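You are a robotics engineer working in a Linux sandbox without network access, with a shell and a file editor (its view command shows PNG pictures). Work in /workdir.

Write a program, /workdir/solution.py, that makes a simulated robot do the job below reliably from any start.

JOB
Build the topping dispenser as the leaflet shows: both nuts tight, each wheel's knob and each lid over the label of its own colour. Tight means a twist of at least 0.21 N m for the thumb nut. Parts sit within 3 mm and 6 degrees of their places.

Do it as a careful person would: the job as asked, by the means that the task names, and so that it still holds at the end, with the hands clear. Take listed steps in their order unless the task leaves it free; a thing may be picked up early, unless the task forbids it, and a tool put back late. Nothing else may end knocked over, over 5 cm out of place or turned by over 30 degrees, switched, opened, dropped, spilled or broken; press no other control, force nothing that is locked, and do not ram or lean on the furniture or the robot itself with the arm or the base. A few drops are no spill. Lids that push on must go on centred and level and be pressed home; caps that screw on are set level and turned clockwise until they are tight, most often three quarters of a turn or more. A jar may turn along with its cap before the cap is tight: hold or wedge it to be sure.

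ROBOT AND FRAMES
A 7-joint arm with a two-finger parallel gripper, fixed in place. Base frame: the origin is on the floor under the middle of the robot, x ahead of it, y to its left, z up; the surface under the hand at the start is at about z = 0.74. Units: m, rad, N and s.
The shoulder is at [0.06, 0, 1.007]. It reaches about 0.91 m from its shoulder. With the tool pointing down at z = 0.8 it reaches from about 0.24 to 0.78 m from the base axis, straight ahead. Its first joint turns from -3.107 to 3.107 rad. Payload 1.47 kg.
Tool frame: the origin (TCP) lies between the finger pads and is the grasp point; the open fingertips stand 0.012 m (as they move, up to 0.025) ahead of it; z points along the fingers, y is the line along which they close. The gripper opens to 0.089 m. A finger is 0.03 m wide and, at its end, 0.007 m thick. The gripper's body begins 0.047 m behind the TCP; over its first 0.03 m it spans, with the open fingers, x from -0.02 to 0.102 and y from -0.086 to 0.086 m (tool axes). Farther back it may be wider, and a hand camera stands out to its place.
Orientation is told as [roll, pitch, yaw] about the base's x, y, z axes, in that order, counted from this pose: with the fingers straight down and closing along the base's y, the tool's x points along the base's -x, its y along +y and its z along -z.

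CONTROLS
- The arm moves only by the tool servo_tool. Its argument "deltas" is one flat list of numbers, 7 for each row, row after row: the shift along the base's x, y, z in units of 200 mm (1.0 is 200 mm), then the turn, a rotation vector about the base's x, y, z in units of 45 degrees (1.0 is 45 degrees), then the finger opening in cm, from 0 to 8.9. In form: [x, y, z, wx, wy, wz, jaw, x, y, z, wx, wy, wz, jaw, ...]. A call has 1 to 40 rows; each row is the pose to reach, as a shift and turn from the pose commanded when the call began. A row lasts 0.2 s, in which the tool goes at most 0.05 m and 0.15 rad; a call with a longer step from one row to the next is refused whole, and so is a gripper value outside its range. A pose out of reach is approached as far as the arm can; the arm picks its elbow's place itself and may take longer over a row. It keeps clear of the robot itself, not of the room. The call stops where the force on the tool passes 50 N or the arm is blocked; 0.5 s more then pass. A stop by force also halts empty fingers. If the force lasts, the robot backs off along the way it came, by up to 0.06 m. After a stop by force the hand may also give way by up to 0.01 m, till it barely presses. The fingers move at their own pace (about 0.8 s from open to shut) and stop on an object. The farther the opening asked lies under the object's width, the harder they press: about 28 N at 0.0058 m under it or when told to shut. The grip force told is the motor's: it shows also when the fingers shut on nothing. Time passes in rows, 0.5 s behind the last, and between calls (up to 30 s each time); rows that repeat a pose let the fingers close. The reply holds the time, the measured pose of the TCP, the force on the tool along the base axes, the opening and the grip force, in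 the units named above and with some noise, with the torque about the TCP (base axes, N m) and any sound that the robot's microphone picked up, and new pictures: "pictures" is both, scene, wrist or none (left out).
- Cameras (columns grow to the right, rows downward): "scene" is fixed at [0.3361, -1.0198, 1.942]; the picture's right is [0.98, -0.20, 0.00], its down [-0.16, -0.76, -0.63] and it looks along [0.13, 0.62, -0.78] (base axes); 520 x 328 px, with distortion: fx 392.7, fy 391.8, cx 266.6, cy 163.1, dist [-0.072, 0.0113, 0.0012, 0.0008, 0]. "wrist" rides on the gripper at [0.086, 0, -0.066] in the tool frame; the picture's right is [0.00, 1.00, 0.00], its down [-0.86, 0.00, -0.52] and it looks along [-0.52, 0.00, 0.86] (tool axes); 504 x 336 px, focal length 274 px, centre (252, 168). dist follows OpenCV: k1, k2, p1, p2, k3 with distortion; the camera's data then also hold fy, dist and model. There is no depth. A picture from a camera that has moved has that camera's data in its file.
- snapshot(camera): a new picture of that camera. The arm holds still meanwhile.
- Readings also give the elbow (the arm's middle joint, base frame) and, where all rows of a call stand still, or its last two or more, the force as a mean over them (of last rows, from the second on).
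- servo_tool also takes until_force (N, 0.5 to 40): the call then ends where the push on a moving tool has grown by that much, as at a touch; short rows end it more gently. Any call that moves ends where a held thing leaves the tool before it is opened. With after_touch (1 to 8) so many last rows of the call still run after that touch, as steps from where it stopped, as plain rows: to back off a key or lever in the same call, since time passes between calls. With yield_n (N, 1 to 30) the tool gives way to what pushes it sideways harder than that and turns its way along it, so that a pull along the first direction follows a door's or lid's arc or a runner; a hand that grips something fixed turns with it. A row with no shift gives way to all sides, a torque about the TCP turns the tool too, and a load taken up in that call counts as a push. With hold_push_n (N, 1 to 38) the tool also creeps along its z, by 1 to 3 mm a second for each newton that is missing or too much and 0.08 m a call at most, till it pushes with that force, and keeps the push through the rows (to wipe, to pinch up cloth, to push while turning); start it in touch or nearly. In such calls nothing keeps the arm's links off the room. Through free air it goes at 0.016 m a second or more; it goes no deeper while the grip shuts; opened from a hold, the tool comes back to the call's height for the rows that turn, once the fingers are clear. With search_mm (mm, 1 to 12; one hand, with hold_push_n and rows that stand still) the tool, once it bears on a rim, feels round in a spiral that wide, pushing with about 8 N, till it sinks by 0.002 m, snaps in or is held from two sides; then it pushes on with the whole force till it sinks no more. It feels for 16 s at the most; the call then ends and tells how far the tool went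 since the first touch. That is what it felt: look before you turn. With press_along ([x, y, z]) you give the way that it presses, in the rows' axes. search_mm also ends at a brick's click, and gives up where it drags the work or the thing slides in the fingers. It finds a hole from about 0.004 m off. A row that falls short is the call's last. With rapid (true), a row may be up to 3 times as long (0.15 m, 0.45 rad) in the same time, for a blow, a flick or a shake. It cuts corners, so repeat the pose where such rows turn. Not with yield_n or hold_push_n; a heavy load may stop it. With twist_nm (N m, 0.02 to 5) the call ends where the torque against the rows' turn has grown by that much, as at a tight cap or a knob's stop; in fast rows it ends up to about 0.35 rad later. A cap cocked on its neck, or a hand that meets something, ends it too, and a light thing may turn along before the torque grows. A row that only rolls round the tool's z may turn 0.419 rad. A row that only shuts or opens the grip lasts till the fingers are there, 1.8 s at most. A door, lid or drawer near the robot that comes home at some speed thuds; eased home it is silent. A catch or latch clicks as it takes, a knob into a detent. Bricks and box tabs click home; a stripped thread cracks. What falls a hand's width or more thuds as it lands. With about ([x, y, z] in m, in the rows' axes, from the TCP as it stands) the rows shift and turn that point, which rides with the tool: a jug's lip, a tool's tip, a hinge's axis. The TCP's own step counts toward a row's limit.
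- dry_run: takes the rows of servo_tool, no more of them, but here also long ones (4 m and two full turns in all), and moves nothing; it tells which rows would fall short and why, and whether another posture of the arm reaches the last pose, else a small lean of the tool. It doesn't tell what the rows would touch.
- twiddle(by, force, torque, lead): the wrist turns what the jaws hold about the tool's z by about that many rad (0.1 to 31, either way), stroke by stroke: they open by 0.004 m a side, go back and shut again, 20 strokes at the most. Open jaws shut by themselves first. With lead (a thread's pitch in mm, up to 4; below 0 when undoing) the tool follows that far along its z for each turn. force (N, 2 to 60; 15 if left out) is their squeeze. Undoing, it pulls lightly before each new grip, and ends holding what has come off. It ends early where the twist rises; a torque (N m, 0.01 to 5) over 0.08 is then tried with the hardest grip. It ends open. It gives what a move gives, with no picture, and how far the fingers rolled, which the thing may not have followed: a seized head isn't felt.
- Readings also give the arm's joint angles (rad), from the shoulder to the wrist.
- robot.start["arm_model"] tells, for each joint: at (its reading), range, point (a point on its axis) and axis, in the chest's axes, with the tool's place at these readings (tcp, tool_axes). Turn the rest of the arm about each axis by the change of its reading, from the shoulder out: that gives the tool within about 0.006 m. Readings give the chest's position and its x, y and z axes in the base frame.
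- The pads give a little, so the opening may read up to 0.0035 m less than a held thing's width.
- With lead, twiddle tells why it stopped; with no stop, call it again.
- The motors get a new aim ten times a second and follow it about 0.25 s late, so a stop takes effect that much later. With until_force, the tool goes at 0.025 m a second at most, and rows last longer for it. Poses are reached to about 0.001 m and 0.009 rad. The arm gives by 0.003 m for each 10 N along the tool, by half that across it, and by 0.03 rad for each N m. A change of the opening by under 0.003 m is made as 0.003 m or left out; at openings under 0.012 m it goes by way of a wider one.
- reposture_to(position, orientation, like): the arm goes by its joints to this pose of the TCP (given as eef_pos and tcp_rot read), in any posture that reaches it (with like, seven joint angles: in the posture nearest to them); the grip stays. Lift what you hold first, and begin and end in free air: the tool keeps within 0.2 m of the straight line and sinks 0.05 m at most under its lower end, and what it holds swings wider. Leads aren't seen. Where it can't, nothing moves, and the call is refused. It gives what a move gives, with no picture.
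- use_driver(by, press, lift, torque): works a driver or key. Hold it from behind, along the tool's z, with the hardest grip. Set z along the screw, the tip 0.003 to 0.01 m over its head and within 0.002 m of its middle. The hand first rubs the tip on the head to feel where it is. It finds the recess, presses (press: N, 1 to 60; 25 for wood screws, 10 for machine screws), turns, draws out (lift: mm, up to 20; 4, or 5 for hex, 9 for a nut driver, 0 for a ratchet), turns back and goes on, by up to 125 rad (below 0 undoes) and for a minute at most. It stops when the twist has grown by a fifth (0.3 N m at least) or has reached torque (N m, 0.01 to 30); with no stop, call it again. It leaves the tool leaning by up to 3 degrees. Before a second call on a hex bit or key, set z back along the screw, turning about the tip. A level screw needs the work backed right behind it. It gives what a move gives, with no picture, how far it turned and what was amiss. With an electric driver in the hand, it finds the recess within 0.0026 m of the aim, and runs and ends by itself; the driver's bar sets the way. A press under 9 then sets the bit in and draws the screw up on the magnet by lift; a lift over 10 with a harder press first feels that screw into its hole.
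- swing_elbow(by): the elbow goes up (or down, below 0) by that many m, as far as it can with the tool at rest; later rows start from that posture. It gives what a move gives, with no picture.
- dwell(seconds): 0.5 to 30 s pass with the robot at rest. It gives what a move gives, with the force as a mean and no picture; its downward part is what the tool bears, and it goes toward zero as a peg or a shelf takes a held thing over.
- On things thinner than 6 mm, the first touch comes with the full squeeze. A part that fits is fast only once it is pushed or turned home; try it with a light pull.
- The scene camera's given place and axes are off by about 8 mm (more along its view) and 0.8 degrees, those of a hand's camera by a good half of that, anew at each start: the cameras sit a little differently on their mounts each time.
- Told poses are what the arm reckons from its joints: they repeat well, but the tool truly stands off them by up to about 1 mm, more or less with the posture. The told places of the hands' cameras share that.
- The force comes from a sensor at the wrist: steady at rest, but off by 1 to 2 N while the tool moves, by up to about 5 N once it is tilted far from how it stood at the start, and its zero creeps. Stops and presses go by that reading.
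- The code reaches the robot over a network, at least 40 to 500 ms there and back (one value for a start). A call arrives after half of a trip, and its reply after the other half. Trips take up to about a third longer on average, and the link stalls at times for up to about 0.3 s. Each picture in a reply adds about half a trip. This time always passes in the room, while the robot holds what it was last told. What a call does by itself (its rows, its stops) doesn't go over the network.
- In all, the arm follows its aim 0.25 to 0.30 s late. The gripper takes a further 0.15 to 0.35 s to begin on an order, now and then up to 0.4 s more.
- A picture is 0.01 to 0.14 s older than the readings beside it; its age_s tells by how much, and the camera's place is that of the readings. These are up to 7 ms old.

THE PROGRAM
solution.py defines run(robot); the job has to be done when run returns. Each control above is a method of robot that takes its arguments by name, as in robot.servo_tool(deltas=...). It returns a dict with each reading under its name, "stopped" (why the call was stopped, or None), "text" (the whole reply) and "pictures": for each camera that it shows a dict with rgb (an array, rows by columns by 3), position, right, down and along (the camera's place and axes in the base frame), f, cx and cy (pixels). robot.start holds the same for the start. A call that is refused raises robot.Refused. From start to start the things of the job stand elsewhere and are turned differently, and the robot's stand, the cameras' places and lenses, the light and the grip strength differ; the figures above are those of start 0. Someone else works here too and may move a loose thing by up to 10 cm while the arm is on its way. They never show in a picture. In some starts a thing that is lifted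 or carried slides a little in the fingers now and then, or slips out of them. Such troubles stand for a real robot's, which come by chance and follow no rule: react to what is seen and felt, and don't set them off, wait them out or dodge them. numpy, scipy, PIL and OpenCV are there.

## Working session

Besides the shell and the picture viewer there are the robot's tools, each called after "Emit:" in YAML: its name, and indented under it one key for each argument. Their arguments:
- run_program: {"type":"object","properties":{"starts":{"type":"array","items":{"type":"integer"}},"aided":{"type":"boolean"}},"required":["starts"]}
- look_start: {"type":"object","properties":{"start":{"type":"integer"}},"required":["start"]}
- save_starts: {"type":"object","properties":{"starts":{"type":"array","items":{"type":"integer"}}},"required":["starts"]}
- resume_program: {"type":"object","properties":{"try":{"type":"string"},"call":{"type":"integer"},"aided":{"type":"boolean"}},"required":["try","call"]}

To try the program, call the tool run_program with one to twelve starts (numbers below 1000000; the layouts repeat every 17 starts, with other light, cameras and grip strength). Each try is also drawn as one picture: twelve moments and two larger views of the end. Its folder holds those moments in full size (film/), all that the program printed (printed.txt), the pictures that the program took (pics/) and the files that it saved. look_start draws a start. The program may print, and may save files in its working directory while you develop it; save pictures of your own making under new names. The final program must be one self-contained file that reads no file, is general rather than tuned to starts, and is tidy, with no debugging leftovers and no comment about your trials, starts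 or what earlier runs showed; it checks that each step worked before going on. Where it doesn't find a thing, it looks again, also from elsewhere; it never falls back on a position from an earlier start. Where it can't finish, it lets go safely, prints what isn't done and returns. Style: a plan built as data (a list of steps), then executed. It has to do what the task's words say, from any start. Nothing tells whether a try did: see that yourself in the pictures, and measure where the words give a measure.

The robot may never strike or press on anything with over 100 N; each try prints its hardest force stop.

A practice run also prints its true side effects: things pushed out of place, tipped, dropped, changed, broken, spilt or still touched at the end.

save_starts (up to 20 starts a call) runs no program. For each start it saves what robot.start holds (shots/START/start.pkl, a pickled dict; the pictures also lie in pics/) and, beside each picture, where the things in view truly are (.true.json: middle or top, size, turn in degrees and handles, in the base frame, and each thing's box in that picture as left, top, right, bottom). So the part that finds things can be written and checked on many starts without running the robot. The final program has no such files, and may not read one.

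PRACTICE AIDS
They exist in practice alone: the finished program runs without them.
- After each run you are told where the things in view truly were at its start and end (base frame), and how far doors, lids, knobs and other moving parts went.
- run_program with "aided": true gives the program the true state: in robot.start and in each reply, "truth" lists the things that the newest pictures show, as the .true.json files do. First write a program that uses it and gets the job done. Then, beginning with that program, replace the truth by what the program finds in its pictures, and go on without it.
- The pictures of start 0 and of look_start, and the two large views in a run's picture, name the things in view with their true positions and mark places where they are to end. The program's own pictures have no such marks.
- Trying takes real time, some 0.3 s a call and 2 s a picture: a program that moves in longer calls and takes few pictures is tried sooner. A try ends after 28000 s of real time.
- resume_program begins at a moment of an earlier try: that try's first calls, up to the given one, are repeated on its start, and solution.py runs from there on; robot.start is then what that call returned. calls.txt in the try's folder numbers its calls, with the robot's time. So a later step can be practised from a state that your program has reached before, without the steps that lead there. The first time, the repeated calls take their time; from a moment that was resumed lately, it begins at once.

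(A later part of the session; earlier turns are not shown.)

View /workdir/v/a.png

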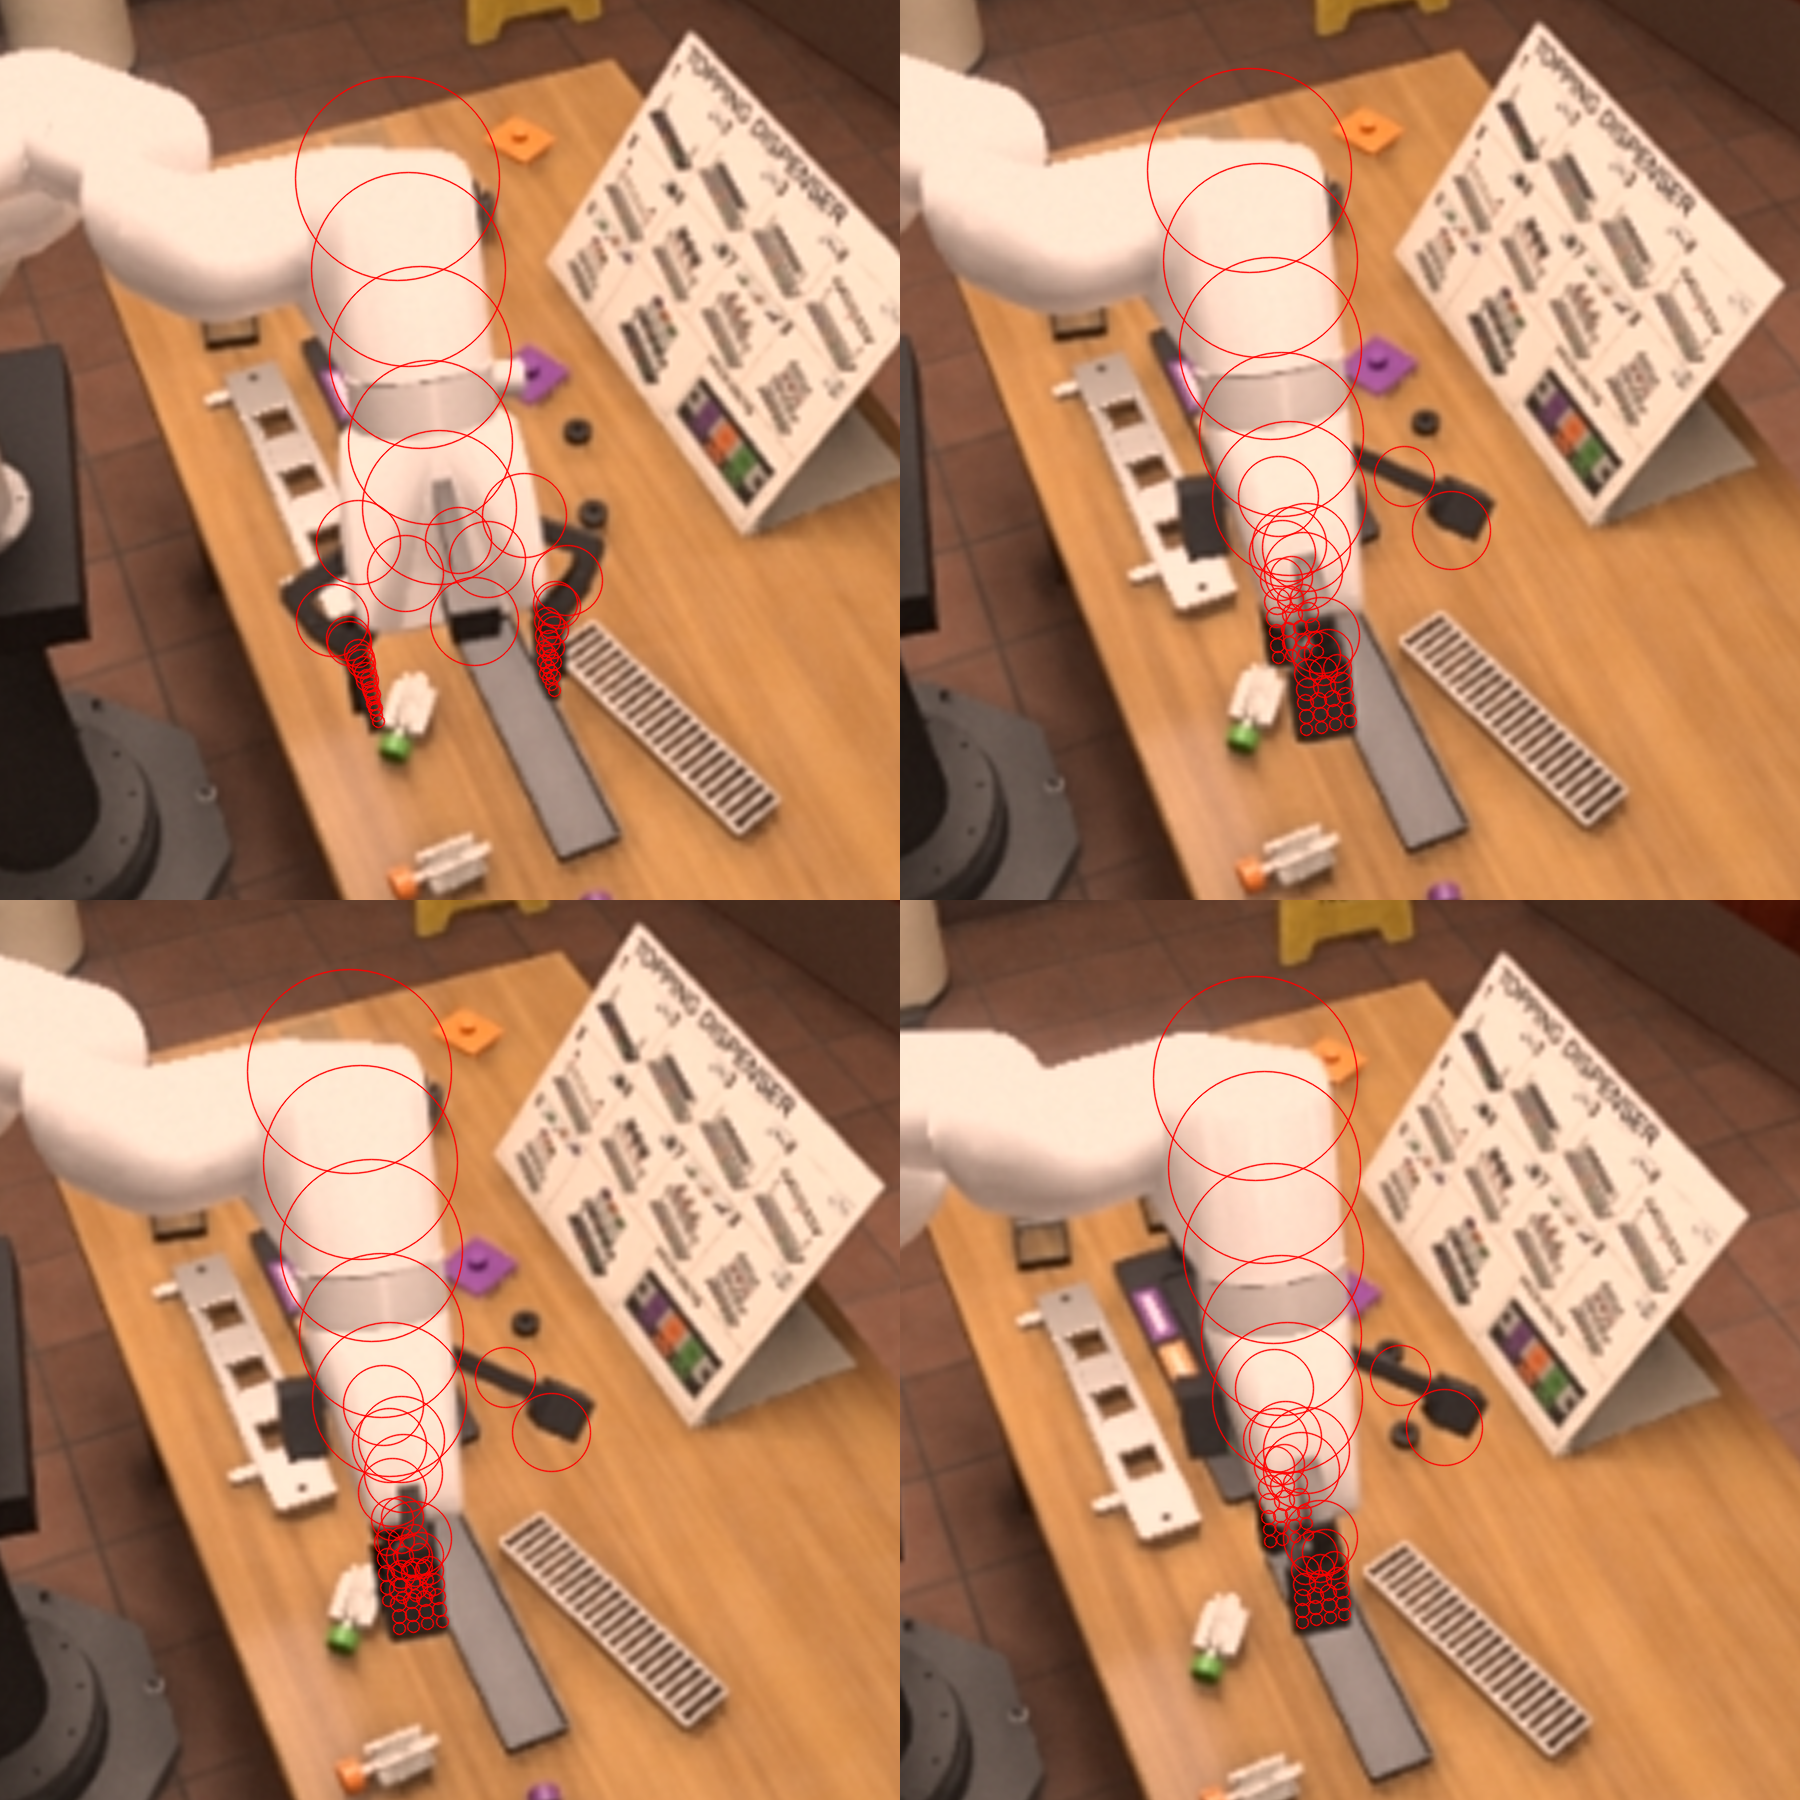

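View /workdir/v/b.png

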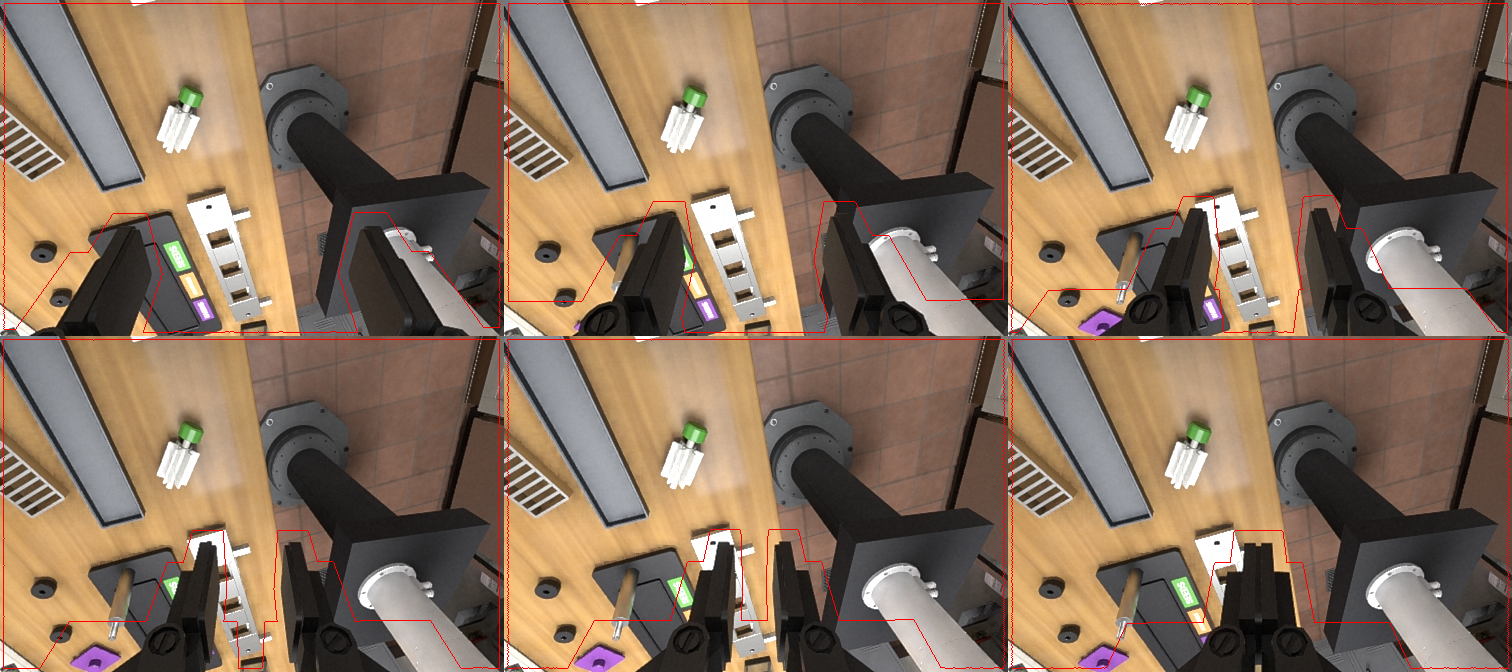

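```bash
cd /workdir && ls -la . src dev runs && cat src/*.py
```

```text
.:
total 52
drwxr-xr-x  9 agent agent 4096 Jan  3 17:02 .
drwxr-xr-x 22 root  root  4096 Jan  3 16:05 ..
drwxr-xr-x  2 agent agent 4096 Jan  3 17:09 dev
drwxr-xr-x  2 agent agent 4096 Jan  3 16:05 pics
drwxr-xr-x  8 agent agent 4096 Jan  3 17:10 runs
drwxr-xr-x 19 agent agent 4096 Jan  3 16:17 shots
-rw-r--r--  1 agent agent 4762 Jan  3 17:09 solution.py
drwxr-xr-x  2 agent agent 4096 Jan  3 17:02 src
drwxr-xr-x  3 agent agent 4096 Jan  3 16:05 start0
-rw-r--r--  1 agent agent 1214 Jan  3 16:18 tmp1.py
drwxr-xr-x  2 agent agent 4096 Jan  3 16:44 v

dev:
total 56
drwxr-xr-x 2 agent agent 4096 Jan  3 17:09 .
drwxr-xr-x 9 agent agent 4096 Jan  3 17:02 ..
-rw-r--r-- 1 agent agent 4201 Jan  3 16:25 base.py
-rw-r--r-- 1 agent agent 5177 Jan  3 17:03 dims.py
-rw-r--r-- 1 agent agent 3921 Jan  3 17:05 dims2.py
-rw-r--r-- 1 agent agent  256 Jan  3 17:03 err0.npy
-rw-r--r-- 1 agent agent  919 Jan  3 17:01 ortho.py
-rw-r--r-- 1 agent agent  904 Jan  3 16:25 sheet.py
-rw-r--r-- 1 agent agent  626 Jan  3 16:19 t1.py
-rw-r--r-- 1 agent agent 1409 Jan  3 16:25 t2.py
-rw-r--r-- 1 agent agent  561 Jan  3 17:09 t3.py
-rw-r--r-- 1 agent agent  301 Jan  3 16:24 truth.py

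runs:
total 32
drwxr-xr-x 8 agent agent 4096 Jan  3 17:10 .
drwxr-xr-x 9 agent agent 4096 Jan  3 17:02 ..
drwxr-xr-x 3 agent agent 4096 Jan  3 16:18 002_start1
drwxr-xr-x 4 agent agent 4096 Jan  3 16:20 003_start0
drwxr-xr-x 4 agent agent 4096 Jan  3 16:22 004_start0
drwxr-xr-x 4 agent agent 4096 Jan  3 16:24 005_start0
drwxr-xr-x 4 agent agent 4096 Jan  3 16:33 006_start0
drwxr-xr-x 4 agent agent 4096 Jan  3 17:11 007_start0

src:
total 28
drwxr-xr-x 2 agent agent 4096 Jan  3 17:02 .
drwxr-xr-x 9 agent agent 4096 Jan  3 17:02 ..
-rw-r--r-- 1 agent agent 1508 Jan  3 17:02 10_geom.py
-rw-r--r-- 1 agent agent 4662 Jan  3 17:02 20_shape.py
-rw-r--r-- 1 agent agent 6033 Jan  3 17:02 30_view.py
import itertools
from dataclasses import dataclass, field

import cv2
import numpy as np
from scipy import ndimage
from scipy.spatial.transform import Rotation

MM = 0.001
DEG = np.pi / 180
UP = np.array([0.0, 0.0, 1.0])


# ---------------------------------------------------------------- frames

def turn(vector):
    return cv2.Rodrigues(np.asarray(vector, float))[0]


def turn_vector(matrix):
    return Rotation.from_matrix(matrix[:3, :3]).as_rotvec()


def frame(position=(0, 0, 0), rotation=None):
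    pose = np.eye(4)
    pose[:3, 3] = position
    if rotation is not None:
        pose[:3, :3] = rotation
    return pose


def flat(x=0.0, y=0.0, z=0.0, yaw=0.0):
    return frame((x, y, z), turn((0, 0, yaw)))


def inverse(pose):
    return frame(-pose[:3, :3].T @ pose[:3, 3], pose[:3, :3].T)


def carry(pose, points):
    return np.asarray(points, float) @ pose[:3, :3].T + pose[:3, 3]


def shifted(pose, by):
    return frame(pose[:3, 3] + by, pose[:3, :3])


def nudged(pose, step, pivot):
    """The pose after a shift step[:3] and a turn step[3:] about the pivot."""
    rotation = turn(step[3:])
    return frame(pivot + step[:3] + rotation @ (pose[:3, 3] - pivot), rotation @ pose[:3, :3])


def wrap(angle):
    return (angle + np.pi) % (2 * np.pi) - np.pi


def heading(vector):
    return np.arctan2(vector[1], vector[0])


def unit(vector):
    return vector / (np.linalg.norm(vector, axis=-1, keepdims=True) + 1e-12)


def length(vector):
    return float(np.linalg.norm(vector))


# ---------------------------------------------------------------- shapes

class Shape:
    """A model given in mm: edges to look for, and convex solids that hide what is behind them."""

    def __init__(self):
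        self.lines, self.rods, self.solids, self.boxes = [], [], [], []
        self.spots = None

    def line(self, a, b, weight=1.0):
        self.lines.append((np.array(a, float) * MM, np.array(b, float) * MM, weight))
        return self

    def rectangle(self, w, d, z, x=0.0, y=0.0, corner=1.0, weight=1.0):
        for side in (-1, 1):
            self.line((x - w / 2 + corner, y + side * d / 2, z), (x + w / 2 - corner, y + side * d / 2, z), weight)
            self.line((x + side * w / 2, y - d / 2 + corner, z), (x + side * w / 2, y + d / 2 - corner, z), weight)
        return self

    def uprights(self, w, d, low, high, weight=1.0):
        for i, j in itertools.product((-0.5, 0.5), repeat=2):
            self.line((i * w, j * d, low + 1), (i * w, j * d, high - 1), weight)
        return self

    @staticmethod
    def spokes(axis, angles):
        u = np.roll(np.abs(axis), 1)
        return np.outer(np.cos(angles), u) + np.outer(np.sin(angles), np.cross(axis, u))

    def circle(self, centre, radius, axis=UP, weight=1.0):
        count = int(np.clip(3 * radius, 12, 30))
        angles = np.arange(count) * 2 * np.pi / count
        for out, along in zip(self.spokes(axis, angles), self.spokes(axis, angles + np.pi / 2)):
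            point = np.array(centre) + radius * out
            self.line(point - along, point + along, weight)
        return self

    def block(self, w, d, low, high, x=0.0, y=0.0, rotation=np.eye(3), about=(0, 0, 0)):
        normals = np.vstack([np.eye(3), -np.eye(3)] + [np.eye(3)] * 2) @ rotation.T
        centre = about + rotation @ (np.array([x, y, (low + high) / 2]) - about)
        halves = np.tile([w / 2, d / 2, (high - low) / 2], 4)
        self.solids.append(np.c_[normals, (normals @ centre + halves) * MM])
        return self

    def walls(self, w, d, thick, low, high):
        for side in (-0.5, 0.5):
            self.block(w, thick, low, high, y=side * (d - thick)).block(thick, d, low, high, x=side * (w - thick))
        return self

    def rod(self, a, b, radius, weight=1.0):
        a, b = np.array(a, float) * MM, np.array(b, float) * MM
        axis = unit(b - a)
        sides = self.spokes(axis, np.arange(10) * np.pi / 5)
        self.solids.append(np.c_[np.vstack([sides, axis, -axis]),
                                 np.r_[sides @ a + 0.95 * radius * MM, axis @ b, -axis @ a]])
        if weight:
            self.rods.append((a, b, radius * MM, weight))
        return self

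    def edge_spots(self, eye, spacing=3 * MM):
        """Points on the edges with their tangents and weights, outlines of rods included."""
        def spread(lines):
            rows = [np.zeros((0, 7))]
            for a, b, weight in lines:
                count = int(np.clip(round(length(b - a) / spacing), 1, 40))
                parts = (np.arange(count)[:, None] + 0.5) / count
                rows.append(np.c_[a + parts * (b - a), np.tile(np.r_[unit(b - a), weight], (count, 1))])
            return np.vstack(rows)

        if self.spots is None:
            self.spots = spread(self.lines)
        outlines = []
        for a, b, radius, weight in self.rods:
            axis = unit(b - a)
            toward = eye - a - axis * ((eye - a) @ axis)
            ratio = radius / max(length(toward), 1e-6)
            for side in (-1, 1) if ratio < 0.7 else ():
                out = radius * (ratio * unit(toward) + side * np.sqrt(1 - ratio ** 2) * np.cross(axis, unit(toward)))
                outlines.append((a + out + axis * MM, b + out - axis * MM, weight))
        spots = np.vstack([self.spots, spread(outlines)])
        return spots[:, :3], spots[:, 3:6], spots[:, 6]

    def hides(self, eye, points, margin=-0.3 * MM):
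        """Which of the points cannot be seen from the eye, with the solids grown by the margin."""
        if not self.solids or not len(points):
            return np.zeros(len(points), bool)
        planes = np.array(self.solids, np.float32)
        normals, limits = planes[..., :3], planes[..., 3] + np.float32(margin)
        outside = np.tensordot(points.astype(np.float32), normals, (1, 2)) - limits
        rate = (normals @ eye.astype(np.float32) - limits) - outside
        with np.errstate(divide="ignore", invalid="ignore"):
            cut = -outside / rate
        enter = np.where(rate < 0, cut, 0).max(-1)
        leave = np.where(rate > 0, cut, 1).min(-1)
        return (np.maximum(enter, 0) < np.minimum(leave, 1)).any(-1)


# ---------------------------------------------------------------- pictures and edge fitting

class View:
    """One picture of the hand camera."""

    def __init__(self, picture, eye, opening, held=None):
        self.eye, self.opening = eye, opening
        self.told = frame(picture["position"], Rotation.from_matrix(
            np.c_[picture["right"], picture["down"], picture["along"]]).as_matrix())
        self.f, self.centre = picture["f"], np.array([picture["cx"], picture["cy"]]) - 0.5
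        self.rgb = np.ascontiguousarray(picture["rgb"])
        self.size = np.array(self.rgb.shape[1::-1])
        smooth = cv2.GaussianBlur(self.rgb.astype(np.float32), (0, 0), 0.6)
        self.slopes = [cv2.Scharr(smooth, -1, dx, 1 - dx) / 32 for dx in (1, 0)]
        self.tool = self.told @ inverse(eye.mount)
        self.hand = [(finger_shape(opening), self.tool)] + ([held] if held else [])

    @property
    def pose(self):
        return self.told @ self.eye.error

    def pixels(self, points):
        """Where points given in the camera's frame show."""
        return points[..., :2] / np.maximum(points[..., 2:], 1e-3) * self.f + self.centre

    def project(self, points):
        return self.pixels(carry(inverse(self.pose), points))

    def inside(self, pixels, border=3):
        return ((pixels > border) & (pixels < self.size - 1 - border)).all(-1)

    def sees(self, points, others=()):
        """Which points of the base frame are in the picture and not behind the hand or the others."""
        seen = self.inside(self.project(points))
        for shape, pose in [*self.hand, *others]:
            back = inverse(pose)
            seen[seen] = ~shape.hides(carry(back, self.pose[:3, 3]), carry(back, points[seen]), shape_margin(shape))
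        return seen

    def edge_strength(self, pixels, normals, offsets):
        """How sharply the colour changes across each spot, at the given offsets along its normal."""
        tangents = normals[:, ::-1] * [1, -1]
        spots = pixels[:, None] + offsets[:, None] * normals[:, None]
        spots = np.vstack([spots + k * tangents[:, None] for k in (-1.3, 0, 1.3)]).astype(np.float32)
        gx, gy = (cv2.remap(slope, spots, None, cv2.INTER_CUBIC).reshape(3, len(pixels), -1, 3).mean(0)
                  for slope in self.slopes)
        nx, ny = normals.T[:, :, None, None]
        across = np.linalg.norm(gx * nx + gy * ny, axis=-1)
        return np.maximum(across - 0.7 * np.linalg.norm(gy * nx - gx * ny, axis=-1), 0)


def shape_margin(shape):
    return getattr(shape, "margin", 0.5 * MM)


class Trace:
    """The edges of one shape that one view should show, and the edge strength round them."""
    STEP = 0.5

    def __init__(self, view, shape, in_camera, others, reach):
        self.view = view
        eye = inverse(in_camera)[:3, 3]
        points, tangents, weights = shape.edge_spots(eye)
        keep = view.sees(carry(view.pose @ in_camera, points), others)
        keep[keep] = ~shape.hides(eye, points[keep])
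        self.kept = keep
        self.points, self.weights = points[keep], weights[keep]
        self.pixels = view.pixels(carry(in_camera, self.points))
        along = view.pixels(carry(in_camera, self.points + tangents[keep] * MM)) - self.pixels
        self.weights = self.weights * np.minimum(np.linalg.norm(along, axis=1) * 1.5, 1)
        self.normals = unit(along)[:, ::-1] * [1, -1]
        self.offsets = np.arange(-reach - 1, reach + 1.01, self.STEP)
        self.strength = (view.edge_strength(self.pixels, self.normals, self.offsets) if keep.any()
                         else np.zeros((0, len(self.offsets))))

    def moved(self, in_camera):
        return ((self.view.pixels(carry(in_camera, self.points)) - self.pixels) * self.normals).sum(1)

    def nearest_edges(self, spread):
        """For each spot: the offset of the edge that it most likely is, and how clear that edge is (0..1)."""
        left, mid, right = self.strength[:, :-2], self.strength[:, 1:-1], self.strength[:, 2:]
        clear = mid ** 2 / (mid ** 2 + 25) * ((mid >= left) & (mid > right))
        best = (clear * mid ** 0.25 * np.exp(-0.5 * (self.offsets[1:-1] / spread) ** 2)).argmax(1)
        a, b, c, clear = (each[np.arange(len(best)), best] for each in (left, mid, right, clear))
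        return self.offsets[best + 1] + self.STEP * np.clip((c - a) / (2 * (2 * b - a - c) + 1e-6), -1, 1), clear


def fit_edges(items, place, doubt, reaches=(4, 3, 2, 2), start=None):
    """Fits parameters so that modelled edges meet those in the pictures.

    items: (view, shape, others); place(x) gives each item's pose in its camera; doubt: the spread
    expected of each parameter. Returns x, the share of the edges that were met, and x's covariance.
    """
    doubt = np.asarray(doubt, float)
    x = np.zeros(len(doubt)) if start is None else np.array(start, float)
    share, normal = 0.0, np.eye(len(x))
    for reach in reaches:
        traces = [Trace(view, shape, pose, others, reach) for (view, shape, others), pose in zip(items, place(x))]
        weights = np.concatenate([trace.weights for trace in traces])
        if len(weights) < 8:
            return x, 0.0, np.diag(doubt ** 2)
        offsets, clear = np.hstack([trace.nearest_edges(0.6 * reach) for trace in traces])
        slopes = np.array([np.concatenate([trace.moved(pose) for trace, pose in zip(traces, place(x + step))])
                           for step in np.diag(doubt * 1e-3)]).T * 1e3
        step = np.zeros(len(x))
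        for width in np.linspace(reach, max(reach / 4, 0.5), 4):
            trust = 0.3 * weights * clear / (1 + ((offsets - slopes @ step) / width) ** 2) ** 2
            normal = slopes.T @ (slopes * trust[:, None]) + np.eye(len(x))
            step = np.linalg.solve(normal, slopes.T @ (trust * offsets) - x / doubt)
        x = x + step * doubt
        share = np.average(clear * np.exp(-0.5 * ((offsets - slopes @ step) / 0.8) ** 2), weights=weights + 1e-9)
    return x, share, np.linalg.inv(normal) * np.outer(doubt, doubt)
```

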